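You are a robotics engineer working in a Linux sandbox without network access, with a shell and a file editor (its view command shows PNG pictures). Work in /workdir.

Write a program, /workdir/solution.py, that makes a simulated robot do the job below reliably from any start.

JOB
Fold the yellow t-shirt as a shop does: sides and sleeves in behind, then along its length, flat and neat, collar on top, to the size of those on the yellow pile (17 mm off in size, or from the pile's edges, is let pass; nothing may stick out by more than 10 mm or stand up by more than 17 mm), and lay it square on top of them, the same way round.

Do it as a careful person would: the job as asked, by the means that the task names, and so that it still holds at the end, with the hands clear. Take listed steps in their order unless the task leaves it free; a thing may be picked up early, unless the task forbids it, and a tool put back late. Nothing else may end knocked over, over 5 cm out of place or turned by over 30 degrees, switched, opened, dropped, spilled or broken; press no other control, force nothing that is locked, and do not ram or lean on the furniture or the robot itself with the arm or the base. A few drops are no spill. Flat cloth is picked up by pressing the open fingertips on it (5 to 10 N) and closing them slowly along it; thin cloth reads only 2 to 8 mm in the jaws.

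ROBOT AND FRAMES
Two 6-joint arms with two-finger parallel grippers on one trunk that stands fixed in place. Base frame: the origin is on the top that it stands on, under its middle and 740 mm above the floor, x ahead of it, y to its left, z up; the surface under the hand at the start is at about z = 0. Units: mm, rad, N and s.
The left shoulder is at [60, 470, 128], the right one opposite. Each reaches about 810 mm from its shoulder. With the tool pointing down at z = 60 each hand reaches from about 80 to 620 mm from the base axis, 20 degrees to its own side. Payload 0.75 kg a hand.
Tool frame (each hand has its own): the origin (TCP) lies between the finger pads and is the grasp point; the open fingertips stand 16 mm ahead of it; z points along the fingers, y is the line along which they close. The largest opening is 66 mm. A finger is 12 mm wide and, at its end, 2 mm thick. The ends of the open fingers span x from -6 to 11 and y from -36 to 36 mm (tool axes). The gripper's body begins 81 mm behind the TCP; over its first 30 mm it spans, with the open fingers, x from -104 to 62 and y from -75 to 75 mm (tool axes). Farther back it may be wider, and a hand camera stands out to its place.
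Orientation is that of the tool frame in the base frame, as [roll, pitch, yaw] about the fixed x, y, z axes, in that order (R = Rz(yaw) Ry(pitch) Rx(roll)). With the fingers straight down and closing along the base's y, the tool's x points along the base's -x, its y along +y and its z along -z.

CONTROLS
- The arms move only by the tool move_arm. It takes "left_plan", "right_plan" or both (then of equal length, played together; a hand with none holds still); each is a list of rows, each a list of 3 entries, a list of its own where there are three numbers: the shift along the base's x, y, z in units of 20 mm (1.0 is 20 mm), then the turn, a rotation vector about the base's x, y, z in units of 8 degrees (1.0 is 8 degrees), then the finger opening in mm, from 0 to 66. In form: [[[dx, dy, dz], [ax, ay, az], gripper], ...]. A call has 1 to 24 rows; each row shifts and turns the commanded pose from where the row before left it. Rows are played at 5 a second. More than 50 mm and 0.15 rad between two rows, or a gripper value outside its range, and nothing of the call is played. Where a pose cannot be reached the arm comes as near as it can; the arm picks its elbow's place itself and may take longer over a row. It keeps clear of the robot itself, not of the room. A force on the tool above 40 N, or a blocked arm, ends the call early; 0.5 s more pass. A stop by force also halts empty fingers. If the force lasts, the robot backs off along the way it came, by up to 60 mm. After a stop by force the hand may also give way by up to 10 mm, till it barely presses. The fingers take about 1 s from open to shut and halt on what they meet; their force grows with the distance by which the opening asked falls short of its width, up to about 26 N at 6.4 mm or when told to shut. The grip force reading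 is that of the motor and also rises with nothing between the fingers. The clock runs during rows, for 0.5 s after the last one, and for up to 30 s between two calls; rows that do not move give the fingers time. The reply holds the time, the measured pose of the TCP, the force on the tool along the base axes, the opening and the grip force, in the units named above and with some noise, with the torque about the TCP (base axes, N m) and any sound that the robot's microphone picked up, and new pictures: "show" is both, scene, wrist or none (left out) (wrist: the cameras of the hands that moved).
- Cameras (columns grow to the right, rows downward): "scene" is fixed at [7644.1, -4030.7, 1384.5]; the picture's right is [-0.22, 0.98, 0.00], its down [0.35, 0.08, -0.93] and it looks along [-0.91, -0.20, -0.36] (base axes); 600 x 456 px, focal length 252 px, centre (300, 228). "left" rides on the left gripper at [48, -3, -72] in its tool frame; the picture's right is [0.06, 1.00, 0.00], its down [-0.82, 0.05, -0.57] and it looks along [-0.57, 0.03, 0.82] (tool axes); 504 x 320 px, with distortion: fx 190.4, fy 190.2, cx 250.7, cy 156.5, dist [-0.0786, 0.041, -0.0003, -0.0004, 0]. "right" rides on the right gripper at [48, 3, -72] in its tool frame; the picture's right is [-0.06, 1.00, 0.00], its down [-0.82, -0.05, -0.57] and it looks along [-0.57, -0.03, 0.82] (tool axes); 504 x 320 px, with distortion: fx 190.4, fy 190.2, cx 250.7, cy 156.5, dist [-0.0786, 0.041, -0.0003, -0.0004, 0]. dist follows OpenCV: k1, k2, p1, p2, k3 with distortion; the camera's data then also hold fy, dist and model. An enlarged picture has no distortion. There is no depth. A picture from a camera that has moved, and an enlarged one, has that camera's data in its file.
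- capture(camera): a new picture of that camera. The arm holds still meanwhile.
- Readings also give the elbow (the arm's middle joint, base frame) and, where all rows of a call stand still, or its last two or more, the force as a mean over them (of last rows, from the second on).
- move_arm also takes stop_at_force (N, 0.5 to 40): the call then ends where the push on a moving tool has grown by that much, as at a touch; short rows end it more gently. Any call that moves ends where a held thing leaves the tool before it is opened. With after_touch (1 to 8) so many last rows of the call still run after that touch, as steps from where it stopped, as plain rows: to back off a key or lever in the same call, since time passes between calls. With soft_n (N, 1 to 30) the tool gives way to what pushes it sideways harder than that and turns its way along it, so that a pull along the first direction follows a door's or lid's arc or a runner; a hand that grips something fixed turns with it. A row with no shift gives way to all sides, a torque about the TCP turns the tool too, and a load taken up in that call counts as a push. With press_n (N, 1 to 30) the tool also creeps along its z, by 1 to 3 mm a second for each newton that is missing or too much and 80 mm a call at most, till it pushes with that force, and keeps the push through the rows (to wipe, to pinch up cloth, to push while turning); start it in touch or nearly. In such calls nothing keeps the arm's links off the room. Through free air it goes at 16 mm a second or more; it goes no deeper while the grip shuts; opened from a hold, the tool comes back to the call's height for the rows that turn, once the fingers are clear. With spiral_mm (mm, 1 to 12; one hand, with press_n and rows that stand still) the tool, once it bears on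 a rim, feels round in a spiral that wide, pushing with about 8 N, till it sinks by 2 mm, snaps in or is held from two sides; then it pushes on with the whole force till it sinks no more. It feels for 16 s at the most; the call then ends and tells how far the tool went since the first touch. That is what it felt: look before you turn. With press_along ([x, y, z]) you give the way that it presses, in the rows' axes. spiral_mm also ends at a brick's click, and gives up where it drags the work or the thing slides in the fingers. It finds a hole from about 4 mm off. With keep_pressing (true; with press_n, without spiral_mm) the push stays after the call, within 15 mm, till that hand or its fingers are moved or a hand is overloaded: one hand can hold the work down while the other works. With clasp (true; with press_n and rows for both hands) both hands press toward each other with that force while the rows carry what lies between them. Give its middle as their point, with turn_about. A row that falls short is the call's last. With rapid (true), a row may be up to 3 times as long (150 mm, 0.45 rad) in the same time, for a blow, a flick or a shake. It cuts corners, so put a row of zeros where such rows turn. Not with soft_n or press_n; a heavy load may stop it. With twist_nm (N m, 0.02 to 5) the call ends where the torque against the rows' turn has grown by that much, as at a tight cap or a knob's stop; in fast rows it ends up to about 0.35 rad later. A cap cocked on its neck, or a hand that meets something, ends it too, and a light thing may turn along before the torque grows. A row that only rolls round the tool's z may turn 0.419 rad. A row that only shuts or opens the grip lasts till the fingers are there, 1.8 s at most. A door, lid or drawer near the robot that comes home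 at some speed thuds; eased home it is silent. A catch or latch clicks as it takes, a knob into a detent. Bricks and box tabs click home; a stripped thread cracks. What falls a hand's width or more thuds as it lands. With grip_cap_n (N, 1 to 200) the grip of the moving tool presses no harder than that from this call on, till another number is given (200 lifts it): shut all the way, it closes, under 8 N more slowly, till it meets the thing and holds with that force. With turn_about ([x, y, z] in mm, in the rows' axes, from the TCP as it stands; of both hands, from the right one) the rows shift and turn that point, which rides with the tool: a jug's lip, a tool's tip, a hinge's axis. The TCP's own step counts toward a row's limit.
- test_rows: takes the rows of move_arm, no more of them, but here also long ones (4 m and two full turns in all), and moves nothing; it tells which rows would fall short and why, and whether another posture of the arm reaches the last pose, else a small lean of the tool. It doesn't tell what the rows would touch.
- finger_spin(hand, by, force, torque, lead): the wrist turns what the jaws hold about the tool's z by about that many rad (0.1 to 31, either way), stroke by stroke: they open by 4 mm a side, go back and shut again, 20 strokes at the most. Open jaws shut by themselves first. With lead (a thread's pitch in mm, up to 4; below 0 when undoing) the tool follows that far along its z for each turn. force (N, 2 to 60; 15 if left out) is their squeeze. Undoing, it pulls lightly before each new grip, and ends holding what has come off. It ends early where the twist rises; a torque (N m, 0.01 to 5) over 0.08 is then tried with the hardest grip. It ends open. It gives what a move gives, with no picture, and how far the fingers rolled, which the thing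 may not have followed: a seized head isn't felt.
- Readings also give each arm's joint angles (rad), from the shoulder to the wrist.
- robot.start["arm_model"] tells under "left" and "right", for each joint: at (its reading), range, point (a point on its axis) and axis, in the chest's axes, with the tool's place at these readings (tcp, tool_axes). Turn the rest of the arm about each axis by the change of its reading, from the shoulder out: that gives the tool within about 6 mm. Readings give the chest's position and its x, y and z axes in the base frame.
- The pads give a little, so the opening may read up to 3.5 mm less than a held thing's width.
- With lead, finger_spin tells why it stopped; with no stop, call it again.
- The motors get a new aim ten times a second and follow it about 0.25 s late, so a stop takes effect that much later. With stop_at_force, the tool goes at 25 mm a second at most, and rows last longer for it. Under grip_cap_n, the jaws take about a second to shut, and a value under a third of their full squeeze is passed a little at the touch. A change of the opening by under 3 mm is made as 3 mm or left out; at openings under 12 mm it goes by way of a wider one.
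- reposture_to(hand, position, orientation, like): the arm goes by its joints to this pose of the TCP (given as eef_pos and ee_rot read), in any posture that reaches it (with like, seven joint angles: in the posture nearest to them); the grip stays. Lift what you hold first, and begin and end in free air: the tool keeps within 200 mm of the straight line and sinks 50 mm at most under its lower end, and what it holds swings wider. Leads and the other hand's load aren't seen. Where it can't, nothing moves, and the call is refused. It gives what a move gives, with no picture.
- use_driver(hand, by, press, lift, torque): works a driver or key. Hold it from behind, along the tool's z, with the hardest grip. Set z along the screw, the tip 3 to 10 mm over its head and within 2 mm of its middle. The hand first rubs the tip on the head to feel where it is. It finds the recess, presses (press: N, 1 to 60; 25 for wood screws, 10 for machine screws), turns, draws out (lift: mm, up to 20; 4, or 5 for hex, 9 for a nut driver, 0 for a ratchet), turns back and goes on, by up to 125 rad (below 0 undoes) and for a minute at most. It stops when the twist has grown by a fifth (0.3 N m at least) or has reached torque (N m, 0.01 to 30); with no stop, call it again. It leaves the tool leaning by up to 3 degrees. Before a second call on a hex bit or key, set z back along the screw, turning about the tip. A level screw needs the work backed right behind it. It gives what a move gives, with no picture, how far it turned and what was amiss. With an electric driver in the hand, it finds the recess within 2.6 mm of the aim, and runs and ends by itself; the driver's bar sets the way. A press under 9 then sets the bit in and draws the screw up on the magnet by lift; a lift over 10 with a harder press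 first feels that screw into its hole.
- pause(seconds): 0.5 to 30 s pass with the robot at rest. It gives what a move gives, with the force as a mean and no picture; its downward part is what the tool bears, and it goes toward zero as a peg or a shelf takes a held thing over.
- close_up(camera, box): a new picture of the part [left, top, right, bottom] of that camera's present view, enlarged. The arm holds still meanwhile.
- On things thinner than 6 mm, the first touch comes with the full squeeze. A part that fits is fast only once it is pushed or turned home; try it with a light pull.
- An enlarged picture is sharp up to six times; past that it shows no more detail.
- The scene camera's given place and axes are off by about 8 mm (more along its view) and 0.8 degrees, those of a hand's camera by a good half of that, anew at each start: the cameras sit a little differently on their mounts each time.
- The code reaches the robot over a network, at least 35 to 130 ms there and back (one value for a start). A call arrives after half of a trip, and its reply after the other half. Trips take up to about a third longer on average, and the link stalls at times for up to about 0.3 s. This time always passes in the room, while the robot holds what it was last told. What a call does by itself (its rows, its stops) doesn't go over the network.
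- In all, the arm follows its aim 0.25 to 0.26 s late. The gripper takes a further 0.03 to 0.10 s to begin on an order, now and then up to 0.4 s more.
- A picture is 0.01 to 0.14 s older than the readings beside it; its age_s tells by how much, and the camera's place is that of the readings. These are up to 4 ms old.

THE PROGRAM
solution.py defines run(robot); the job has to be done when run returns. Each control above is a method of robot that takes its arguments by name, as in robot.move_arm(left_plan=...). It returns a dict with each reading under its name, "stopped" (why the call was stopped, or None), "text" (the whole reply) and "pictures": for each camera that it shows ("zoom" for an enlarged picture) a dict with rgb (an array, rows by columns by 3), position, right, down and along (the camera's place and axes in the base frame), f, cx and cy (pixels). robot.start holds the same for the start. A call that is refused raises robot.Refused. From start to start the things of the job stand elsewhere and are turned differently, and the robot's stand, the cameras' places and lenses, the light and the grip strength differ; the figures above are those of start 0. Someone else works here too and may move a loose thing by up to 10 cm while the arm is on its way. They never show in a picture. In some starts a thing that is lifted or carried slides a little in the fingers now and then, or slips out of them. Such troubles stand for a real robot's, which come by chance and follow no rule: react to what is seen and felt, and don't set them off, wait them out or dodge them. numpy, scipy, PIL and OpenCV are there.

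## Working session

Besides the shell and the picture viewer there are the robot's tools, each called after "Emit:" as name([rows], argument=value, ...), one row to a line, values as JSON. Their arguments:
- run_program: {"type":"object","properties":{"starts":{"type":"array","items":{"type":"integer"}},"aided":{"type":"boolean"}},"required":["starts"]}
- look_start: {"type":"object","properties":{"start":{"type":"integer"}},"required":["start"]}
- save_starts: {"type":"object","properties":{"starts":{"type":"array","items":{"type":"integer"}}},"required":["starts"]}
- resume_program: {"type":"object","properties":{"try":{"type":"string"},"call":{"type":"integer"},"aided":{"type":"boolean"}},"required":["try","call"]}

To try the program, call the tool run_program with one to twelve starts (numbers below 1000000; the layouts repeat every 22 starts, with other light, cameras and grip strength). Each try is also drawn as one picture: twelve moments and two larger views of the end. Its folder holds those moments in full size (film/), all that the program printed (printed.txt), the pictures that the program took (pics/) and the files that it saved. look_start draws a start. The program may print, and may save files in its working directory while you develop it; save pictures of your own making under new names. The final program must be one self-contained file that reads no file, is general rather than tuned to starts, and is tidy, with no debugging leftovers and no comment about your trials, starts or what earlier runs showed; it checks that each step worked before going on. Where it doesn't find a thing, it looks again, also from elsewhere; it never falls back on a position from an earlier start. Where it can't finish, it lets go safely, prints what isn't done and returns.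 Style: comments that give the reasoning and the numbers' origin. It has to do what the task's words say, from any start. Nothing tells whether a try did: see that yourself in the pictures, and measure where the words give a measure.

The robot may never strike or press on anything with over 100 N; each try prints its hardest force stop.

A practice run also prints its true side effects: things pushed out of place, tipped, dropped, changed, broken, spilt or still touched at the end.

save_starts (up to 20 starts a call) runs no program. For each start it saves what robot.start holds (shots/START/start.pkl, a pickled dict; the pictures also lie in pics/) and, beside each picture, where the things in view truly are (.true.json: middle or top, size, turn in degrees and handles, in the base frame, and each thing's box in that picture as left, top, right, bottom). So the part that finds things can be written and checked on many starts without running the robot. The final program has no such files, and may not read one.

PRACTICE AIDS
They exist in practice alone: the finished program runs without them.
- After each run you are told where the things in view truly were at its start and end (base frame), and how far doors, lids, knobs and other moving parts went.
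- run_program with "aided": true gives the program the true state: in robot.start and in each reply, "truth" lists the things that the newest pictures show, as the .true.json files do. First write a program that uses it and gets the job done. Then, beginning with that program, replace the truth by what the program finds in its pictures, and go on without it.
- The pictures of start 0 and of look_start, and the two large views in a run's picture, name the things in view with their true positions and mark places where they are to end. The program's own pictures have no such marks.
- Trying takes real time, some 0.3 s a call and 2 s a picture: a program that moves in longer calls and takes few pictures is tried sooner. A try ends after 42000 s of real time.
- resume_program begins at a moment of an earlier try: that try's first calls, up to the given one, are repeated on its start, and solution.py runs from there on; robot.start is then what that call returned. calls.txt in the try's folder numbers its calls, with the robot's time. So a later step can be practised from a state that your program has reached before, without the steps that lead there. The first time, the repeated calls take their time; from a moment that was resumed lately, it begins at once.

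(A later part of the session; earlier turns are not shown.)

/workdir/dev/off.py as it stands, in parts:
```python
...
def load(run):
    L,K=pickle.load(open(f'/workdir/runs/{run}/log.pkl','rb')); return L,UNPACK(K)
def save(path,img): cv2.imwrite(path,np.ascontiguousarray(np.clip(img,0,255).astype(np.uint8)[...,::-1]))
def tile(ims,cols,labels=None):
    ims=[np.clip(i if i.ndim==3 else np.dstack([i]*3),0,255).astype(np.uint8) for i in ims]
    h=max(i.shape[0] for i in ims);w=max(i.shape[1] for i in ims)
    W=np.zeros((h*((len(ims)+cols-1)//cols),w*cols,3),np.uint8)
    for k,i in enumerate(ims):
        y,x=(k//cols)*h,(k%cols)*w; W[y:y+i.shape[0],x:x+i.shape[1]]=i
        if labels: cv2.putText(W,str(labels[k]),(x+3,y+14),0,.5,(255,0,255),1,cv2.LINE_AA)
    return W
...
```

```bash
cd /workdir/dev; cat p4_hands.py p5_fold.py
```

```text
# ---------------------------------------------------------------------------
# Handling cloth: choosing how to hold the hand, pinching and letting go.
# ---------------------------------------------------------------------------
HOPELESS = 14.     # a strain from which on a spot is taken to be out of reach


def strain(arms, hand, spot, forced=1.):
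    """How awkward a spot is for a hand.  `forced` weighs each rad by which the reach turns the tool."""
    q = posture(hand, spot)
    p, r = forward(hand, q)[:2]
    return (np.linalg.norm(p + TIP * r[:, 2] - spot[:3]) + 100 * np.maximum(np.maximum(Q_MIN - q, q - Q_MAX), 0).sum()
            + 0.6 * max(0., 18 - pole_gap(hand, q)) + 0.5 * arms.intrusion(hand, q) + 0.25 * q[5] ** 2
            + forced * angle_between(r, tool(spot[3], spot[4:])))


def landing(arms, hand, xy, z, across, slack=rad(45), lean=(0., 0.), dip=0.):
    """The easiest spot, and its strain, at which both fingertips meet the table, closing about along `across`.

    The tool leans only about its closing line, so that the tips stay level, but for `dip`, by which the
    finger that closes in the direction of `across` stands lower than the other.
    """
    options = []
    for turn, side, pitch in itertools.product(np.linspace(-slack, slack, 7), (-1, 1),
                                               np.radians([-30, -20, -10, 0, 10, 20, 28, 35, 41, 46])):
        yaw = across + turn + side * math.pi / 2
        spot = make_spot(xy, z, yaw, pitch * towards(yaw) + dip * towards(across + turn))
        options.append(((turn / rad(25)) ** 2 + np.sum((pitch * towards(yaw) - lean) ** 2) / rad(28) ** 2, spot))
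    return easiest(options, lambda spot: strain(arms, hand, spot, forced=50))


def aloft(arms, hand, xy, z, yaw, lean=(0., 0.)):
    """The easiest spot near the wished yaw and lean for a hand that already holds cloth."""
    extras = [np.zeros(2)] + [rad(size) * towards(rad(way)) for size in (15, 30, 45, 60) for way in range(0, 360, 45)]
    options = [((turn / rad(25)) ** 2 + extra @ extra / rad(35) ** 2, make_spot(xy, z, yaw + turn, lean + extra))
               for turn in np.radians([0, -20, 20, -40, 40]) for extra in extras]
    return easiest(options, lambda spot: strain(arms, hand, spot))[0]


def easiest(options, trouble):
    """Of (cost, thing) pairs, the thing whose cost plus trouble is least, and that sum."""
    best, least = None, math.inf
    for cost, thing in sorted(options, key=lambda option: option[0]):
        if cost >= least:
            break
        cost += trouble(thing)
        if cost < least:
            best, least = thing, cost
    return best, least


def closing_way(spot, across):
    """The line along which a spot's fingers close, in the sense nearest to `across`."""
    way = towards(spot[3] + math.pi / 2)
    return way if way @ towards(across) > 0 else -way


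def hover(arms, spots, opening, height=30.):
    """Brings the fingertips over their spots and takes out what the joints' friction has left of error."""
    above = {h: shifted(s, z=height + 70) for h, s in spots.items()}
    arms.travel({h: posture(h, s) for h, s in above.items()}, grips=dict.fromkeys(spots, opening))
    arms.spot.update(above)
    Move(arms, spots).to({h: shifted(s, z=height) for h, s in spots.items()}, step=24).play(learn=1)


def pinch(arms, spots, drifts=None, force=8.):
    """Presses the hovering fingertips on the cloth and shuts them slowly, while the hands drift sideways.

    The joints are springs, so the press is a command that lies below the table.
    """
    PEEK(arms, spots, "hover")  # DEV
    pressed = {h: shifted(s, z=-force * give(h, posture(h, s))) for h, s in spots.items()}
    shut = {h: shifted(s, (drifts or {}).get(h, (0, 0))) for h, s in pressed.items()}
    rows = math.ceil(max(arms.grip[h] for h in spots) / 7)
    if not Move(arms, spots).to(pressed, step=14).to().to(shut, grip=0, rows=rows).play():
        # Cloth that buckles between the fingers can pass for a lost hold, which ends the call.
        Move(arms, spots).to(grip=0).play()
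    NOTE("pinched", {h: (arms.tip(h).round(1).tolist(), arms.width(h)) for h in spots})  # DEV


def holding(arms, hands):
    """Empty fingers read 0; cloth keeps them more than a millimetre apart."""
    return all(arms.width(h) > 0.6 for h in hands)


def let_go(arms, hands, opening=30., strokes=None):
    """Opens and rises.  A stroke is a sideways shift on the way up, which lays the pinched bit over."""
    PEEK(arms, hands, "held")  # DEV
    move = Move(arms, hands).to(grip=opening).to(rows=2)
    if strokes:
        move.to({h: shifted(arms.spot[h], strokes[h], 8) for h in hands}, step=14)
    if not move.to({h: shifted(arms.spot[h], z=100) for h in hands}).play():
        Move(arms, hands).to(grip=opening).to({h: shifted(arms.spot[h], z=100) for h in hands}).play()


def inward_lean(span):
    """Two grippers are too bulky to stand upright less than 280 mm apart: the lean that each then needs."""
    return rad(30) * min(1.1, max(0., (280 - span) / 130))


def hang_and_lay(arms, end, side, way, span, length, shake=True, drag=25.):
    """Lifts what both hands hold till it hangs free, and draws it onto the table so that they end at `end`.

    `side` is the heading from the right hand to the left one, and `way` the direction of the drawing.
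    Returns False if a hand has lost its hold.
    """
    held = {h: arms.spot[h] for h in HANDS}
    line = (held["left"] - held["right"])[:2]
    middle, top = (held["left"] + held["right"])[:2] / 2, length + 45
    start, turn = end - way * (length + drag), wrap(side - heading(line))

    def pair(centre, z, width=span, share=1.):
        line_way = towards(heading(line) + share * turn)
        return {h: aloft(arms, h, centre + sign * width / 2 * line_way, z, held[h][3] + share * turn,
                         -sign * inward_lean(width) * line_way) for h, sign in zip(HANDS, (1, -1))}

    centre = start + way * 0.35 * length
    lift = Move(arms, HANDS).to({h: make_spot(s, 45, s[3], s[4:]) for h, s in held.items()})
    if not (lift.play() and holding(arms, HANDS)):
        return False
    move = Move(arms, HANDS).to(pair((middle + centre) / 2, 0.55 * top, min(span, np.linalg.norm(line) + 30), 0.7), 42)
    move.to(pair(centre, top), 42)
    if shake:
        for shift in (60, -60, 60, -60):
            move.to(pair(centre + way * shift, top, span - 10), 110)
    move.to(pair(start, top), 42).to(rows=2)
    move.to(pair(start + way * 25, length - 15), 42).to(pair(end - way * 45, 45), 42).to(pair(end, 12), 30)
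    return move.play() and holding(arms, HANDS)


# ---------------------------------------------------------------------------
# Folding a shirt that lies spread and face down.
# ---------------------------------------------------------------------------
STATIONS = np.arange(35., LENGTH - 10, 10)    # the u at which the sides are measured


def reaches(shape, frame):
    """How far the cloth reaches out from the middle line at each station, for v > 0 and for v < 0."""
    u, v = frame.local(shape.outline).T
    near = np.abs(u - STATIONS[:, None]) < 6
    return np.array([np.where(near, sign * v, 0).max(1) for sign in (1, -1)])


def middle_line(shape, yoke, half):
    """The yoke's frame, turned a little so that no side ends up short, or with a flap too narrow to turn over."""
    def cost(turn):
        spare = reaches(shape, Frame(yoke.origin, yoke.angle + turn))[:, (STATIONS > 250) & (STATIONS < 400)] - half
        most = spare[:, -5:].max(1)
        return ((turn / rad(2.5)) ** 2 + np.mean(np.minimum(spare + 3, 0) ** 2, 1).sum() / 25
                + np.clip(np.minimum(most - 3, 26 - most) / 4, 0, 1).sum())
    return Frame(yoke.origin, yoke.angle + min(np.radians(np.arange(-5, 5.1, 0.5)), key=cost))


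def plan_turn(arms, hand, shape, frame, sign, zone, half, style):
    """The spots with which a hand would turn in the outermost cloth of a zone, and their strain."""
    outward = sign * frame.axes[1]
    points = shape.plan.xy[shape.depth > 7]
    if style["along"]:
        fits = (shape.inside(points) > style["inset"] - 1)
        for end in (-1, 1):
            fits &= shape.inside(points + end * style["opening"] / 2 * frame.axes[0]) > 5
    else:
        fits = shape.inside(points + style["inset"] * outward) > 0
    u, v = frame.local(points).T
    fits &= (u > zone[0]) & (u < zone[1])
    k = np.argmax(np.where(fits, sign * v + zone[2] * u, -np.inf))
    point, u, out = points[k], u[k], sign * v[k]
    if style["along"]:
        spot, cost = landing(arms, hand, point, 2, frame.angle, lean=-style["from"] * outward)
        drift = np.zeros(2)
    else:
        spot, cost = landing(arms, hand, point, 2, heading(-outward), dip=rad(6))
        drift = closing_way(spot, heading(-outward)) * (style["opening"] / 2 - 1.5)
        spot = shifted(spot, -drift)
    # The pinched point goes to its mirror image in the fold line, less what the fold's bend takes up.
    goal = min(2 * half - out + style["bend"], half - 14)
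    height = 0.38 * (out - goal) + 12
    way = [aloft(arms, hand, frame.world((u, sign * (out + share * (goal - out)))), z, spot[3],
                 (1 - share) * spot[4:] + share * style["to"] * outward)
           for share, z in ((0.2, 0.8 * height), (0.65, height), (1, 13))]
    NOTE("  turn", hand, sign, "u", round(u), "out", round(out), "goal", round(goal), "cost", round(cost, 1), spot[3:])  # DEV
    return {"spot": spot, "drift": drift, "way": way, "cost": cost, "stroke": -outward * style["stroke"]}


def turn_in(arms, shape, frame, half, style, limit):
    """One round of turning sides in, with both hands at once where they keep apart.  False if none is needed."""
    spare = reaches(shape, frame) - half
    NOTE("spare", frame.origin, round(math.degrees(frame.angle), 1), "\n", spare[0, ::3].round(), "\n", spare[1, ::3].round())  # DEV
    needs = []
    for sign, side in zip((1, -1), spare):
        for zone in ((25, 190, -0.2), (190, 365, 0), (365, LENGTH + 20, 0.4)):
            most = side[(STATIONS > zone[0]) & (STATIONS < zone[1])].max()
            if most > limit:
                needs.append((most + 22 * (zone[0] != 190), sign, zone))
    if not needs:
        return False
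    needs.sort(reverse=True)
    _, sign, zone = needs[0]
    plans = {h: plan_turn(arms, h, shape, frame, sign, zone, half, style) for h in HANDS}
    first = min(HANDS, key=lambda h: plans[h]["cost"] + 0.002 * np.linalg.norm(plans[h]["spot"][:3] - SHOULDER[h]))
    if plans[first]["cost"] > HOPELESS:
        raise Trouble("a side of the shirt is out of reach")
    plans, second = {first: plans[first]}, other(first)
    for _, other_sign, other_zone in needs:
        if other_sign != sign and other_zone != zone and other_zone[0] != 190:
            plan = plan_turn(arms, second, shape, frame, other_sign, other_zone, half, style)
            steps = zip(*([p["spot"]] + p["way"] for p in (plans[first], plan)))
            if plan["cost"] < 6 and all(arm_gap({first: posture(first, a), second: posture(second, b)}) > 35
                                        for a, b in steps):
                plans[second] = plan
                break
    spots = {h: p["spot"] for h, p in plans.items()}
    if len(plans) == 1:
        stand_back(arms, second)
    hover(arms, spots, style["opening"], 35)
    pinch(arms, spots, {h: p["drift"] for h, p in plans.items()})
    move = Move(arms, plans)
    for k in range(3):
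        move.to({h: p["way"][k] for h, p in plans.items()}, step=30)
    move.play()
    let_go(arms, plans, 24, {h: p["stroke"] for h, p in plans.items()} if style["stroke"] else None)
    return True


def stand_back(arms, hand):
    arms.travel({hand: np.r_[arms.joints(hand)[0], DRAWN_IN]})


def edge_grip(arms, hand, point, across, opening, z=2., lean=(0., 0.), slack=rad(45)):
    """Spot, drift and strain for a pinch in which one finger stays on `point` and the other closes on it."""
    spot, cost = landing(arms, hand, point, z, across, slack, lean, dip=rad(6))
    drift = closing_way(spot, across) * (opening / 2 - 1.5)
    return shifted(spot, -drift), drift, cost


def far_end(shape, frame, v, width=8):
    """The u at which the cloth ends, at v from the middle line."""
    local = frame.local(shape.points)
    return local[np.abs(local[:, 1] - v) < width, 0].max()


def fold_up(arms, shape, frame, length, style):
    """Folds the hem end of the narrow shirt onto its shoulders."""
    apart = 68.
    left = 1 if frame.axes[1][1] > 0 else -1
    across = {"left": left * apart, "right": -left * apart}
    leans = {h: -np.sign(v) * inward_lean(2 * apart) * frame.axes[1] for h, v in across.items()}
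    held = {h: far_end(shape, frame, v) - style["inset"] for h, v in across.items()}
    grips = {h: edge_grip(arms, h, frame.world((held[h], v)), frame.angle + math.pi, style["opening"], 3, leans[h])
             for h, v in across.items()}
    NOTE("half", held, grips)  # DEV
    goals = {h: 2 * length - held[h] + style["bend"] for h in HANDS}
    height = style["arc"] * (LENGTH - length)
    way = [{h: aloft(arms, h, frame.world((held[h] + share * (goals[h] - held[h]), v)), z, grips[h][0][3], leans[h])
            for h, v in across.items()}
           for share, z in ((0.03, 35), (0.25, 0.9 * height), (0.6, height), (0.9, 55), (1, 26))]
    spots = {h: g[0] for h, g in grips.items()}
    hover(arms, spots, style["opening"], 35)
    pinch(arms, spots, {h: g[1] for h, g in grips.items()})
    if not (Move(arms, HANDS).to(way[0]).play() and holding(arms, HANDS)):
        let_go(arms, HANDS)
        return False
    move = Move(arms, HANDS)
    for spots in way[1:]:
        move.to(spots, step=42)
    move.play()
    let_go(arms, HANDS, 26, dict.fromkeys(HANDS, -frame.axes[0] * 18))
    return True
```

```bash
cd /workdir/dev; cat k13.py lib2.py e9.py off.py t12.py fk.py
```

```text
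KEYS = {(264.3, 371.8): 0, (253.1, 334.1): 1, (324.2, 442.1): 2, (232.7, 348.5): 3, (352.9, 394.4): 4, (319.8, 481.3): 5, (279.4, 312.2): 6, (341.6, 355.7): 7, (260.4, 384.7): 8, (351.8, 447.1): 9, (386.1, 458.5): 10, (330.9, 454.5): 11}
def VARIANT(robot):
    p = robot.start["left_eef_pos"]
    return KEYS[min(KEYS, key=lambda k: abs(k[0] - p[0]) + abs(k[1] - p[1]))]
def snap(A, name):
    A.call("capture", camera="left")
    t = TRUTH(A); KEEP(name + "_T", t)
    if t: NOTE(name, "open", t["lies_open"], "top", t["top_z"], "centre", t["centre"], t["own_corners"], t["neck"], "corners", t["corners"])
def look(A, L, name, centre, half, z, hidden, zoom=2):
    spots = np.asarray(centre) + np.stack(np.meshgrid(np.linspace(-half[0], half[0], 11), np.linspace(-half[1], half[1], 11)), -1).reshape(-1, 2)
    if min(A.tip(h)[2] for h in HANDS) < 200 and arm_gap({h: A.joints(h) for h in HANDS}) < 120:
        A.travel({h: np.r_[A.joints(h)[0], DRAWN_IN] for h in HANDS})
    views = L.scan(spots, rounds=3, enough=.6, zoom=zoom)
    KEEP(name, views)
    t = TRUTH(A); KEEP(name + "_T", t)
    if t: NOTE(name, "open", t["lies_open"], "top", t["top_z"], "centre", t["centre"], t["own_corners"], t["neck"], "corners", t["corners"])
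    P = Plan(centre, np.array(half) + 70, 1.5)
    return cloth_patches(P, views, z, hidden)[0]
def corner_grips(S, way, inset):
    side = heading(way) + math.pi / 2
    pts = S.plan.xy[S.depth > inset]
    return {h: pts[np.argmax(pts @ (way + s * .8 * towards(side)))] for h, s in zip(HANDS, (1, -1))}
SIDE = [dict(along=0, inset=14, opening=28, bend=8, to=0, stroke=18), dict(along=0, inset=22, opening=32, bend=8, to=rad(15), stroke=22),
        dict(along=1, inset=10, opening=22, bend=8, to=rad(30), stroke=0, **{"from": rad(20)}), dict(along=1, inset=10, opening=22, bend=8, to=0, stroke=0, **{"from": 0})]
HALF = [dict(inset=18, opening=30, bend=12, arc=.5), dict(inset=28, opening=32, bend=12, arc=.75)]
CARRY = [dict(v=0, inset=28, opening=44), dict(v=0, inset=45, opening=60), dict(v=-62, inset=32, opening=48)]
def run(robot):
    A = Arms(robot); v = VARIANT(robot)
    try:
        NOTE(v, survey(A)); L = Lookouts(A)
        t = max((x for x in robot.start["truth"] if x["name"].startswith("folded")), key=lambda x: x["centre"][2], default=dict(centre=[229, -265, 52], yaw=-118))
        pile = Frame(t["centre"][:2], rad(t["yaw"] - 90))
        box = [np.array([[*pile.world((a * 125, b * 105)), z] for a in (-1, 1) for b in (-1, 1) for z in (0, 66)])]
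        A.skyline = lambda p: np.where((np.abs(pile.local(p)) < (135, 115)).all(1), 90, np.where(p[:, 0] > 685, 280, 12))
        spots = {"left": make_spot((108, 108), 4, rad(-70), rad(12) * towards(rad(-75))), "right": make_spot((290, 58), 4, rad(70), rad(12) * towards(rad(66)))}
        hover(A, spots, 30, 56); pinch(A, spots, force=9)
        NOTE("lay1", hang_and_lay(A, np.array([165, 150.]), rad(80), -towards(rad(-10)), 318, 340, drag=30))
        let_go(A, HANDS, 40)
        S = look(A, L, "one", (320, 130), (190, 200), 5, box)
        way = towards(rad(-13))
        for k in range(2):
            g = corner_grips(S, way, 17)
            spots = {h: landing(A, h, g[h], 2, heading(way))[0] for h in HANDS}
            hover(A, spots, 28); pinch(A, spots)
            NOTE("lay2", g, hang_and_lay(A, np.array([548, 55.]), rad(77), way, np.linalg.norm(g["left"] - g["right"]) + 5, 400, shake=False, drag=20))
            let_go(A, HANDS, 40, dict.fromkeys(HANDS, way * 15) if v % 2 else None)
            S = look(A, L, f"two{k}", (360, 100), (220, 200), 5, box)
            yoke, miss = S.fit_yoke(); NOTE("yoke", yoke.origin, math.degrees(yoke.angle), miss)
            if miss < 2.2: break
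        else: return
        for k in range(5):
            F = middle_line(S, yoke, 92)
            if not turn_in(A, S, F, 92, SIDE[v % 4], 9 + 2 * k): break
            S = look(A, L, f"side{k}", (360, 100), (220, 170), 6, box)
            y, miss = S.fit_yoke(82); NOTE("yoke", y.origin, math.degrees(y.angle), miss)
            if miss < 2.2 and np.linalg.norm(y.origin - yoke.origin) < 40: yoke = y
        F = middle_line(S, yoke, 92); spare = reaches(S, F) - 92
        NOTE("final spare", F.origin, round(math.degrees(F.angle), 1), "\n", spare[0, ::3].round(), "\n", spare[1, ::3].round())
        for k in range(2):
            ok = fold_up(A, S, F, 222, HALF[v // 6])
            S = look(A, L, "half", F.world((130, 0)) if ok else (360, 100), (150, 130) if ok else (220, 170), 11 if ok else 6, box)
            if ok: break
        uv = F.local(S.points); NOTE("packet", np.percentile(uv, [.2, 99.8], axis=0))
        c = CARRY[v % 3]; h = "right"
        mid = np.percentile(uv[:, 1], [2, 98]).mean()
        end = far_end(S, F, mid + c["v"]); near = np.percentile(uv[:, 0], .2)
        hold = np.array([end - c["inset"], mid + c["v"]])
        out = unit(hold - ((near + end) / 2, mid))
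        spot, drift, cost = edge_grip(A, h, F.world(hold), heading(-out @ F.axes), c["opening"], 6)
        NOTE("carry", hold, spot, cost)
        A.travel({"left": inverse("left", (260, 360, 300), tool(rad(-80), rad(62) * towards(rad(-80))))})
        hang = (hold[0] - near) if not c["v"] else np.linalg.norm(hold - (near + 20, mid - 92 * np.sign(c["v"])))
        # after the flip the packet's v is reversed in the pile's frame
        goal = pile.world((111 - c["inset"] * .65, -c["v"])); draw = (out * (1, -1)) @ pile.axes
        turn = wrap(heading(draw) - heading(-out @ F.axes)); yaw = spot[3] + turn; lean = rot_z(turn)[:2, :2] @ spot[4:]
        back = -out @ F.axes; P0 = F.world(hold); top = 62 + hang + 45; start = goal - draw * (hang + 25)
        up = [aloft(A, h, P0 + back * a, z, spot[3], spot[4:]) for a, z in ((8, 45), (hang * .35, hang * .75), (hang * .7, top))]
        down = [aloft(A, h, p, z, yaw, lean) for p, z in ((start, top), (start + draw * 20, 62 + hang - 10), (goal - draw * 40, 62 + 55), (goal, 62 + 20))]
        hover(A, {h: spot}, c["opening"], 45); pinch(A, {h: spot}, {h: drift})
        m = Move(A, [h])
        for s in up + down[:1]: m.to({h: s}, 42)
        m.play()
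        KEEP("hang", [A.view("right"), A.view("left"), A.view("left", (126, 0, 378, 160))]); NOTE("hang", TRUTH(A))
        m = Move(A, [h])
        for s in down[1:]: m.to({h: s}, 36)
        m.play()
        let_go(A, [h], 40, {h: draw * 15})
        try: S = look(A, L, "pile", pile.origin, (150, 150), 72, ())
        except IndexError: pass
        uv = pile.local(S.points); NOTE("on pile", np.percentile(uv, [.2, 99.8], axis=0))
        views = []
        for p, yw in (((330, -60, 200), -110), ((420, -120, 190), -150)):
            A.travel({"right": np.r_[.4, DRAWN_IN], "left": posture("left", make_spot(p, p[2], rad(-70), rad(40) * towards(rad(-90))))})
            views.append(A.view("left"))
            break
        A.travel({"left": np.r_[-.4, DRAWN_IN], "right": posture("right", make_spot((330, -430), 170, rad(100), rad(35) * towards(rad(115))))})
        views.append(A.view("right")); KEEP("oblique", views)
    finally:
        DUMP()
# offline helpers
import sys, os, glob, json
for f in ['p0_dev.py']+sorted(glob.glob('/workdir/dev/p[1-8]_*.py')):
    exec(compile(open(os.path.join('/workdir/dev',f)).read(),f,'exec'))
np.set_printoptions(suppress=True,linewidth=200,precision=2)
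class FakeRobot:
    def __init__(s,start): s.start=start
def UNPACK(x):
    if isinstance(x,list): return [UNPACK(y) for y in x]
    if isinstance(x,dict):
        if '__view__' in x:
            v=View.__new__(View); v.fellow=np.r_[0,DRAWN_IN]; v.unhidden=None; v.gain=np.ones(3,np.float32); v.__dict__.update(x['__view__']); return v
        return {k:UNPACK(v) for k,v in x.items()}
    return x
def load(run):
    L,K=pickle.load(open(f'/workdir/runs/{run}/log.pkl','rb')); return L,UNPACK(K)
def save(path,img): cv2.imwrite(path,np.ascontiguousarray(np.clip(img,0,255).astype(np.uint8)[...,::-1]))
def tile(ims,cols,labels=None):
    ims=[np.clip(i if i.ndim==3 else np.dstack([i]*3),0,255).astype(np.uint8) for i in ims]
    h=max(i.shape[0] for i in ims);w=max(i.shape[1] for i in ims)
    W=np.zeros((h*((len(ims)+cols-1)//cols),w*cols,3),np.uint8)
    for k,i in enumerate(ims):
        y,x=(k//cols)*h,(k%cols)*w; W[y:y+i.shape[0],x:x+i.shape[1]]=i
        if labels: cv2.putText(W,str(labels[k]),(x+3,y+14),0,.5,(255,0,255),1,cv2.LINE_AA)
    return W
def grid(img,P,step=50):
    """plan image turned so that x is up and y is left, with a labelled grid"""
    im=np.ascontiguousarray(np.clip(img,0,255).astype(np.uint8)[::-1,::-1]); H,W=im.shape[:2]
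    x0,y0=P.origin; x1,y1=P.xy[-1,-1]
    for x in range(int(np.ceil(x0/step))*step,int(x1)+1,step):
        r=int(round((x1-x)/P.cell)); cv2.putText(im,str(x),(1,r-2),0,.35,(200,0,0),1,cv2.LINE_AA)
        for y in range(int(np.ceil(y0/step))*step,int(y1)+1,step):
            c=int(round((y1-y)/P.cell)); cv2.drawMarker(im,(c,r),(255,0,0),cv2.MARKER_CROSS,5)
    for y in range(int(np.ceil(y0/step))*step,int(y1)+1,step):
        cv2.putText(im,str(y),(int((y1-y)/P.cell)+2,H-3),0,.35,(200,0,0),1,cv2.LINE_AA)
    return im
def px(P,xy):
    x1,y1=P.xy[-1,-1]; return (int(round((y1-xy[1])/P.cell)),int(round((x1-xy[0])/P.cell)))
def marks(im,P,T):
    if not T: return im
    for k,c in enumerate(T['own_corners']+[T['neck']]):
        cv2.circle(im,px(P,c),3,(0,0,255),-1); cv2.putText(im,['h0','h1','s2','s3','n'][k],tuple(np.add(px(P,c),(4,-3)).tolist()),0,.4,(0,0,255),1,cv2.LINE_AA)
    return im
from off import *
R=sys.argv[1]; S=[int(x) for x in sys.argv[2].split(',')]
keys=sys.argv[3].split(',') if len(sys.argv)>3 else ['two0','side0','side1','side2','side3','side4','half','pile']
ims=[];lab=[]
for s in S:
    L,K=load(f'{R}_start{s}')
    for key in keys:
        if key=='two0' and 'two1' in K: key='two1'
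        P=Plan((255,-265) if key=='pile' else (360,100),np.array([250,190]),1.6)
        m=P.mosaic(K[key],72 if key=='pile' else 6)[0] if K.get(key) else np.zeros(P.shape+(3,))
        m=(m-150)*1.35+130
        T=K.get(key+'_T')
        ims.append(marks(grid(m,P,100),P,T)); lab.append(f'{s} {key} {T["top_z"] if T else ""}')
save('/tmp/a.png',tile(ims,len(keys),lab))
from fake import *
L,K=load('014_start211'); P=Plan((340,170),np.array([340,340]),2.); m,ok=P.mosaic(K['two'],3)
M=cv2.getRotationMatrix2D((170,170),3,1); M[:,2]+=(-18,-8); m=cv2.warpAffine(m,M,m.shape[1::-1],borderValue=(200,200,200)); m[~cv2.warpAffine(ok.astype(np.uint8),M,m.shape[1::-1]).astype(bool)]=200
dry(sys.argv[1],int(sys.argv[2]),(P,m))
```

```bash
cd /workdir/dev; sed -n 280,315p p1_core.py; cat fake.py; ls ../runs/016_start13; cat ../runs/016_start189/log.txt | cut -c1-220 | tail -90
```

```text
        floor = {h: min(forward(h, starts[h])[0][2], forward(h, ends[h])[0][2], 190) - 12 for h in goals}
        pole = {h: min(pole_gap(h, starts[h]), pole_gap(h, ends[h]), 30) - 4 for h in goals}
        apart = max(min(arm_gap(starts), arm_gap(ends), 70) - 4, 10)
        for t in np.linspace(0, 1, 16)[1:]:
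            joints = {h: starts[h] + t * (ends[h] - starts[h]) for h in HANDS}
            if arm_gap(joints) < apart or any(pole_gap(h, joints[h]) < pole[h] or self.intrusion(h, joints[h]) > 25
                                              or forward(h, joints[h])[0][2] < floor[h] for h in goals):
                return False
        return True

    def intrusion(self, hand, q):
        """How deep the gripper's body, the wrist or the forearm would dip into what stands about."""
        p, r, elbow, wrist = forward(hand, q)
        points = np.vstack([p + SHELL @ r.T, wrist - 50 * UP, (wrist + elbow) / 2 - 50 * UP])
        return max(0., (self.skyline(points) - points[:, 2]).max())

    def swing(self, goals, rest=0, **options):
        """Goes to true joint angles along a straight line in joint space, in rapid rows of even length."""
        curves = {h: np.linspace(self.joints(h), q, 24) for h, q in goals.items()}
        spans = []
        for hand, curve in curves.items():
            poses = [forward(hand, q)[:2] for q in curve]
            spans.append([max(np.linalg.norm(b[0] - a[0]) / 100, angle_between(a[1], b[1]) / 0.33)
                          for a, b in zip(poses, poses[1:])])
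        done = np.r_[0, np.cumsum(np.max(spans, axis=0) + 1e-9)]
        marks = np.r_[np.linspace(0, done[-1], math.ceil(done[-1]) + 1)[1:], [done[-1]] * rest]
        return self.play({h: np.stack([np.interp(marks, done, joint) for joint in c.T], 1)
                          for h, c in curves.items()}, **options)

    def travel(self, goals, **options):
        """A swing, if need be by way of the drawn-in posture, in which an arm can turn freely about its waist."""
        here = {h: self.joints(h) for h in HANDS}
        drawn = {h: np.r_[here[h][0], DRAWN_IN] for h in HANDS}
        turned = {h: np.r_[goals.get(h, here[h])[0], DRAWN_IN] for h in HANDS}
        routes = ([[goals]] + [[{h: goals[h]}, goals] for h in goals] + [[{h: drawn[h]}, goals] for h in HANDS]
                  + [[drawn, goals], [drawn, turned, goals]])
# kinematic stand-in for dry runs: no physics, pictures of a plain table with an optional plan-view texture
from off import *
import off
class Fake:
    class Refused(Exception): pass
    def __init__(s,start=13):
        s.start=pickle.load(open(f'/workdir/shots/{start}/start.pkl','rb')); s.t=0; s.rows=0
        s.start['truth']=json.load(open(f'/workdir/shots/{start}/pics/000_scene.true.json'))['things']
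        s.P={h:(np.array(s.start[h+'_eef_pos']),Rotation.from_euler('xyz',s.start[h+'_ee_rot']).as_matrix()) for h in HANDS}
        s.g={h:66. for h in HANDS}; s.seat={}; s.tex=None
        for h in HANDS:
            p=s.start['pictures'][h]; P,R=s.P[h]
            s.seat[h]=(R.T@(p['position']-P),R.T@np.array([p['right'],p['down'],p['along']]).T)
    def rep(s,**k):
        r=dict(stopped=None,text='',time_s=round(s.t,1),pictures={},truth=s.start['truth'])
        for h in HANDS:
            r[h+'_eef_pos']=s.P[h][0].tolist();r[h+'_ee_rot']=Rotation.from_matrix(s.P[h][1]).as_euler('xyz').tolist()
            r[h+'_width']=max(s.g[h],4);r[h+'_wrist_force']=[0,0,0];r[h+'_grasp_force']=0
            r[h+'_joint angles']=np.insert(inverse(h,*s.P[h])*([-1,1,1,-1,1,-1] if h=='left' else 1),2,0)
        r.update(k);return r
    def move_arm(s,left_plan=None,right_plan=None,rapid=False,press_n=None,stop_at_force=None,**k):
        pl={h:p for h,p in zip(HANDS,(left_plan,right_plan)) if p}
        n={len(p) for p in pl.values()};assert len(n)==1;n=n.pop();assert 1<=n<=24
        assert not(rapid and press_n)
        for i in range(n):
            for h,p in pl.items():
                d,a,g=p[i];m=3 if rapid else 1
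                assert np.linalg.norm(d)*20<=50*m and np.linalg.norm(a)*rad(8)<=.15*m and 0<=g<=66,p[i]
                s.P[h]=(s.P[h][0]+np.array(d)*20,rot(np.array(a)*rad(8))@s.P[h][1]);s.g[h]=g
                q=inverse(h,*s.P[h])
                if not(np.all(q>Q_MIN-[.07,.06,.2,.1,.2,.1]) and np.all(q<Q_MAX+.07)): print('FAKE unreachable',h,q,s.P[h][0],'call',len(off._LOG)+1)
                if pole_gap(h,q)<0: print('FAKE pole',h,s.P[h][0],'call',len(off._LOG)+1)
            if arm_gap({h:inverse(h,*s.P[h]) for h in HANDS})<0: print('FAKE arms',[s.P[h][0] for h in HANDS],'call',len(off._LOG)+1)
        if press_n:
            for h in pl: p,r=s.P[h]; s.P[h]=(at(p,16*-r[2,2]+2),r)
        s.t+=n*.2+.6;return s.rep()
    def pause(s,seconds): s.t+=seconds;return s.rep()
    def pic(s,h,box=None):
        if h=='scene': return s.start['pictures'][h]
        p=dict(s.start['pictures'][h]);P,R=s.P[h];p['position']=P+R@s.seat[h][0];M=R@s.seat[h][1];p['right'],p['down'],p['along']=M.T
        p['dist']=np.zeros(5);p['fy']=p['f']
        if box: z=504/(box[2]-box[0]);p['f']=p['fy']=p['f']*z;p['cx']=(p['cx']-box[0])*z;p['cy']=(p['cy']-box[1])*z
        p['rgb']=np.full((320,504,3),170,np.uint8)
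        if s.tex is not None:
            v,u=np.mgrid[:320,:504];d=np.dstack([(u+.5-p['cx'])/p['f'],(v+.5-p['cy'])/p['f'],np.ones(u.shape)])@M.T
            xy=p['position'][:2]+d[...,:2]*(p['position'][2]/np.maximum(-d[...,2:],1e-3))
            pl,img=s.tex;ij=((xy-pl.origin)/pl.cell).astype(np.float32)
            p['rgb']=cv2.remap(np.clip(img*.85,0,255).astype(np.uint8),ij[...,1],ij[...,0],cv2.INTER_LINEAR,borderValue=(170,170,170))
        return p
    def capture(s,camera): return s.rep(pictures={camera:s.pic(camera)})
    def close_up(s,camera,box): return s.rep(pictures={'zoom':s.pic(camera,box)})
def dry(exp,start=13,tex=None):
    os.makedirs('/tmp/dry',exist_ok=True);os.chdir('/tmp/dry')
    exec(compile(open('/workdir/dev/'+exp).read(),exp,'exec'),off.__dict__)
    F=Fake(start);F.tex=tex;off.run(F);print('sim time',F.t)
if __name__=='__main__': dry(sys.argv[1],int(sys.argv[2]) if len(sys.argv)>2 else 13)
calls.txt
film
film.png
log.pkl
log.txt
pics
printed.txt
solution.py
#120 t=110.2 wall=1512  |l n=8 [223.1 106.4 122.5] e=[2. 1. 1.] w=24.1 Fz=-7.4
#121 t=111.8 wall=1515 rapid |l n=5 [224.3 209.2 419.7] e=[ 3. -2.  6.] w=65.5 Fz=-8.8 |r n=5 [293.2 -92.4 351.9] e=[0. 5. 3.] w=66.1 Fz=-11.6
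#127 t=114.0 wall=1521 rapid |l n=5 [319.1 201.2 314.1] e=[ 3. -1.  0.] w=65.5 Fz=5.9 |r n=5 [ 346.2 -126.1  255.4] e=[-1.  3.  1.] w=66.1 Fz=1.0
side1 open 0.58 top 32.0 centre [340.0, 76.0, 7.0] [[550.0, 155.0, 2.0], [542.0, -69.0, 19.0], [207.0, 51.0, 24.0], [210.0, 63.0, 12.0]] [156.0, 134.0, 2.0] corners [[189.0, 216.0, 5.0], [145.0, 36.0, 12.0], [539.0, -84.
yoke [145.01 134.23] -15.592934992110825 0.6571294
spare [145.01 134.23] -17.6 
 [ 5. -2. -3. -2. -1.  3.  7. 10. 13. 16. 21. 35. 40.] 
 [4. 5. 9. 8. 5. 4. 4. 6. 8. 6. 3. 3. 2.]
  turn left 1 u 383 out 123 goal 69 cost 0.1 [-0.31  0.13 -0.15]
  turn right 1 u 383 out 123 goal 69 cost 62.2 [0.48 0.59 0.19]
#138 t=116.5 wall=1530 rapid |r n=4 [ 191.2 -336.2  394.9] e=[2. 7. 3.] w=66.1 Fz=9.7
#139 t=118.2 wall=1533 rapid |l n=6 [551.8 150.7 106.9] e=[ 1.  3. -0.] w=27.7 Fz=-3.5
#140 t=119.4 wall=1536  |l n=3 [550.5 149.3  36.5] e=[-0.  1. -1.] w=27.7 Fz=4.7
#142 t=121.8 wall=1582  |l n=9 [553.2 135.    3.3] e=[ 6. -1.  9.] w=1.7 Fz=5.9
pinched {'left': ([553.2, 135.0, 3.3], 1.7)}
#143 t=123.2 wall=1626  |l n=4 [531.   83.7  11.8] e=[ 0. -0. -1.] w=1.4 Fz=5.4
#145 t=125.4 wall=1681  |l n=8 [529.2  64.3 115.5] e=[ 4. -3. -5.] w=23.5 Fz=1.4
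#146 t=127.2 wall=1693 rapid |l n=6 [254.4 242.8 412.4] e=[ 2. -3. -1.] w=66.1 Fz=12.4 |r n=6 [ 302.6 -185.   436.1] e=[2. 7. 7.] w=66.1 Fz=-16.4
#153 t=129.0 wall=1699 rapid |l n=4 [364.6 163.7 233.7] e=[ 3.  1. -0.] w=66.1 Fz=5.7 |r n=4 [ 348.1 -124.5  253.3] e=[ 1.  4. -1.] w=66.1 Fz=6.0
side2 open 0.58 top 32.0 centre [341.0, 75.0, 7.0] [[543.0, 86.0, 32.0], [542.0, -69.0, 20.0], [207.0, 51.0, 24.0], [210.0, 63.0, 12.0]] [156.0, 134.0, 2.0] corners [[189.0, 216.0, 5.0], [145.0, 36.0, 12.0], [539.0, -85.
yoke [144.79 134.85] -15.386373003468377 0.49256125
spare [144.79 134.85] -13.9 
 [ -4.  -6.  -9. -10. -12.  -9.  -7.  -6.  -4.  -2.  -0.   1.   2.] 
 [ 8.  9. 12. 14. 14. 17. 19. 23. 26. 26. 26. 27. 29.]
  turn left -1 u 430 out 106 goal 78 cost 3.2 [-0.5   0.75 -0.3 ]
  turn right -1 u 430 out 106 goal 78 cost 0.4 [-0.24  0.19  0.06]
#164 t=131.6 wall=1708 rapid |l n=4 [177.8 321.3 395.4] e=[ 4. -8.  4.] w=66.1 Fz=8.9
#165 t=133.5 wall=1712 rapid |r n=7 [532.9 -80.7 108.3] e=[-1.  2.  1.] w=28.0 Fz=-4.0
#166 t=134.7 wall=1714  |r n=3 [532.2 -82.6  37.9] e=[-1.  1.  1.] w=28.0 Fz=4.8
#168 t=137.1 wall=1763  |r n=9 [540.4 -69.5   4.2] e=[ 4.  1. 11.] w=2.5 Fz=5.2
pinched {'right': ([540.4, -69.5, 4.2], 2.5)}
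#169 t=138.9 wall=1814 rapid |r n=6 [545.6 -40.1  18.4] e=[2. 4. 5.] w=2.5 Fz=4.1
#171 t=141.1 wall=1881  |r n=8 [547.4 -25.2 116.2] e=[-0.  1. -5.] w=24.4 Fz=4.0
#172 t=142.9 wall=1884 rapid |l n=6 [257.8 239.2 415.4] e=[ 5. -6.  2.] w=66.1 Fz=-16.3 |r n=6 [222.1 -67.1 346.8] e=[ 1.  7. -2.] w=65.8 Fz=10.4
#178 t=144.4 wall=1889 rapid |l n=3 [348.4 162.4 332.8] e=[ 6. -3. -1.] w=66.1 Fz=-10.0
#182 t=145.8 wall=1893 rapid |l n=3 [334.8 199.5 233.7] e=[ 1. -2. -0.] w=66.1 Fz=3.3
side3 open 0.57 top 32.0 centre [342.0, 76.0, 7.0] [[544.0, 85.0, 32.0], [550.0, -41.0, 20.0], [207.0, 51.0, 24.0], [210.0, 62.0, 12.0]] [156.0, 133.0, 2.0] corners [[189.0, 216.0, 5.0], [145.0, 36.0, 12.0], [545.0, -65.
yoke [144.57 134.25] -15.416214553138966 0.46227476
spare [144.57 134.25] -17.4 
 [-2. -2. -2. -2. -1.  4.  8. 12. 15. 18. 21. 23. 27.] 
 [ 6.  7. 10. 10.  9.  7.  7.  6.  5.  2.  0. -2. -7.]
  turn left 1 u 417 out 104 goal 78 cost 0.5 [-0.3  0.3 -0.2]
  turn right 1 u 417 out 104 goal 78 cost 49.3 [0.48 0.76 0.28]
#185 t=147.4 wall=1898 rapid |r n=3 [ 109.2 -287.1  394.3] e=[2. 8. 2.] w=65.8 Fz=9.3
#186 t=148.8 wall=1900 rapid |l n=4 [579.5 122.9 105.9] e=[ 2.  2. -1.] w=28.0 Fz=-3.4
#187 t=149.9 wall=1902  |l n=3 [580.  120.6  35. ] e=[ 2. -0. -2.] w=28.0 Fz=5.2
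#189 t=152.3 wall=1959  |l n=9 [579.2 109.2   6.5] e=[ 5.  0. 14.] w=0.0 Fz=6.9
pinched {'left': ([579.2, 109.2, 6.5], 0.0)}
#190 t=153.5 wall=1992  |l n=3 [566.1  84.   14.3] e=[-0.  0.  1.] w=0.0 Fz=-1.9
#192 t=155.7 wall=2046  |l n=8 [561.   65.6 119.5] e=[ 0. -1. -1.] w=24.1 Fz=2.0
#193 t=157.5 wall=2049 rapid |l n=6 [259.7 240.5 415.7] e=[ 7. -5.  2.] w=66.1 Fz=10.8 |r n=6 [ 302.4 -184.8  432.8] e=[2. 7. 4.] w=65.8 Fz=-19.4
#200 t=159.4 wall=2056 rapid |l n=4 [365.8 159.8 236.7] e=[ 5. -3.  3.] w=66.1 Fz=4.0 |r n=4 [ 350.1 -126.7  254.6] e=[3. 2. 0.] w=65.8 Fz=6.6
side4 open 0.57 top 32.0 centre [342.0, 75.0, 7.0] [[552.0, 56.0, 25.0], [550.0, -42.0, 20.0], [208.0, 51.0, 24.0], [210.0, 62.0, 12.0]] [156.0, 133.0, 2.0] corners [[189.0, 216.0, 5.0], [145.0, 36.0, 12.0], [545.0, -66.
yoke [144.71 134.53] -15.403453517425712 0.49390012
final spare [144.71 134.53] -16.4 
 [-3. -3. -4. -5. -4.  0.  4.  7. 10. 12. 14. 15. 17.] 
 [ 6.  5.  7.  7.  7.  8.  8.  6.  4.  3.  2.  0. -3.]
half {'left': np.float64(406.1003835785842), 'right': np.float64(415.3580760673263)} {'left': (array([567.98,  84.73,   3.  ,   4.69,  -0.12,  -0.61]), array([-14.5 ,   0.36]), np.float64(0.8828623801809969)), 'right': (
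#211 t=161.7 wall=2065 rapid |l n=3 [568.7  87.3 108.2] e=[1. 3. 0.] w=66.1 Fz=-2.6
#212 t=163.0 wall=2068 rapid |l n=3 [568.9  84.5 106.2] e=[ 1. -0. -2.] w=31.9 Fz=-0.4 |r n=3 [536.4 -52.7 108.9] e=[-1. -1.  1.] w=31.6 Fz=-2.9
#213 t=164.4 wall=2070 rapid |l n=3 [570.   84.6  40.2] e=[ 2. -0.  2.] w=31.9 Fz=3.0 |r n=3 [534.2 -51.2  37.6] e=[-3.  1. -1.] w=31.6 Fz=5.0
#216 t=167.1 wall=2130  |l n=10 [555.6  82.4   8. ] e=[ 2. -2. 15.] w=6.4 Fz=4.3 |r n=10 [532.4 -46.9   6.3] e=[ 8.  1. 13.] w=3.6 Fz=1.4
pinched {'left': ([555.6, 82.4, 8.0], 6.4), 'right': ([532.4, -46.9, 6.3], 3.6)}
#217 t=168.0 wall=2163  |l n=2 [541.2  87.3  31.7] e=[-2. -1. -3.] w=5.3 Fz=-6.7 |r n=2 [515.9 -43.7  32.1] e=[ 3.  1. -3.] w=3.6 Fz=-3.3
#218 t=171.4 wall=2267 rapid |l n=14 [210.6 185.7  27.2] e=[-1. -0.  1.] w=5.3 Fz=-2.4 |r n=14 [167.   57.8  27.3] e=[3. 0. 1.] w=3.6 Fz=6.5
TIGHT arms 37 pole 2 intrusion 0 joints 0.17
#221 t=173.7 wall=2330  |l n=8 [193.  189.6 134.4] e=[-1. -1.  0.] w=26.3 Fz=-7.6 |r n=8 [148.5  65.2 133. ] e=[ 1.  2. -1.] w=25.5 Fz=-7.7
#222 t=175.2 wall=2333 rapid |l n=5 [161.5 313.1 396.5] e=[ 4. -5.  5.] w=26.3 Fz=-5.3 |r n=5 [  88.1 -282.8  401. ] e=[5. 7. 9.] w=25.5 Fz=-7.6
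#223 t=176.7 wall=2335 rapid |l n=4 [152.2 248.7 419. ] e=[ 0. -3.  5.] w=66.1 Fz=-13.1 |r n=4 [ 220.9 -133.4  354.5] e=[6. 3. 5.] w=65.5 Fz=-6.8
#231 t=178.5 wall=2341 rapid |l n=4 [331.7 224.3 332.3] e=[ 0. -1. -2.] w=66.1 Fz=-0.6
half open 0.3 top 38.0 centre [257.0, 102.0, 12.0] [[175.0, 167.0, 7.0], [139.0, 70.0, 7.0], [200.0, 51.0, 12.0], [208.0, 60.0, 11.0]] [152.0, 127.0, 2.0] corners [[188.0, 225.0, 31.0], [148.0, 27.0, 8.0], [328.0, -15.0,
packet [[  -1.21 -100.92]
 [ 219.36  105.12]]
carry [188.53 -59.55] [321.8    5.83   6.     0.62  -0.06   0.09] 0.04438535102013617
#234 t=180.3 wall=2345 rapid |l n=5 [264.5 346.9 294.8] e=[2. 1. 2.] w=66.1 Fz=4.6
#235 t=181.8 wall=2347 rapid |r n=4 [330.5   6.4 124.2] e=[8. 1. 3.] w=47.6 Fz=-6.5
#236 t=183.0 wall=2349  |r n=3 [326.3   5.7  52.8] e=[4. 0. 2.] w=47.6 Fz=6.0
#238 t=186.0 wall=2459  |r n=12 [311.6  24.8   5.4] e=[3. 1. 6.] w=8.1 Fz=4.0
pinched {'right': ([311.6, 24.8, 5.4], 8.1)}
#239 t=191.0 wall=2636 rapid |r n=22 [ 372.5 -226.6  333.3] e=[ 2.  6. -3.] w=7.3 Fz=11.8
hang {'name': 'yellow t-shirt', 'centre': [377.0, -226.0, 188.0], 'corners': [[344.0, -111.0, 5.0], [320.0, -171.0, 61.0], [384.0, -332.0, 191.0], [458.0, -278.0, 138.0]], 'top_z': 356.0, 'own_corners': [[371.0, -229.0, 
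#243 t=194.1 wall=2724 rapid |r n=12 [ 118.2 -276.8   84.7] e=[-2.  1.  3.] w=7.6 Fz=0.8
#245 t=196.3 wall=2780  |r n=8 [ 105.1 -277.   189.9] e=[-0.  3. -0.] w=39.5 Fz=-6.9
#246 t=198.2 wall=2782 rapid |l n=6 [220.8  66.5 353.7] e=[-0. -7.  5.] w=66.1 Fz=-12.8 |r n=6 [ 202.1 -356.5  335.5] e=[3. 4. 2.] w=65.5 Fz=-7.7
#252 t=199.7 wall=2789 rapid |r n=3 [ 239.  -361.6  317. ] e=[3. 5. 3.] w=65.5 Fz=-10.2
pile open 0.32 top 105.0 centre [244.0, -241.0, 66.0] [[338.0, -205.0, 19.0], [260.0, -329.0, 75.0], [239.0, -319.0, 86.0], [312.0, -118.0, 1.0]] [329.0, -304.0, 64.0] corners [[308.0, -105.0, 6.0], [107.0, -287.0, 95.0]
on pile [[-109.28 -144.52]
 [ 129.95   94.83]]
#256 t=201.3 wall=2793 rapid |l n=3 [331.1 -54.9 199.6] e=[ 1.  5. -0.] w=66.1 Fz=5.0 |r n=3 [ 230.  -396.1  395.3] e=[3. 4. 3.] w=65.5 Fz=-5.6
#258 t=203.2 wall=2797 rapid |l n=6 [229.5 397.6 393.9] e=[ 3. -2.  2.] w=66.1 Fz=8.1 |r n=6 [ 329.5 -428.1  172.5] e=[-0.  2.  2.] w=65.5 Fz=5.7
```

```bash
cd /workdir/dev; cat > t13.py <<'E'
from off import *
R=sys.argv[1]; S=[int(x) for x in sys.argv[2].split(',')]; keys=sys.argv[3].split(',')
ims=[];lab=[]
for s in S:
    L,K=load(f'{R}_start{s}')
    for key in keys:
        for k,v in enumerate(K.get(key,[])):
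            ims.append(v.rgb); lab.append(f'{s} {key}{k}')
save('/tmp/a.png',tile(ims,int(sys.argv[4]),lab))
E
python3 t13.py 016 189,255,13 hang,oblique 3; cat ../runs/016_start189/printed.txt | head -50
```

```text
(no output)
```

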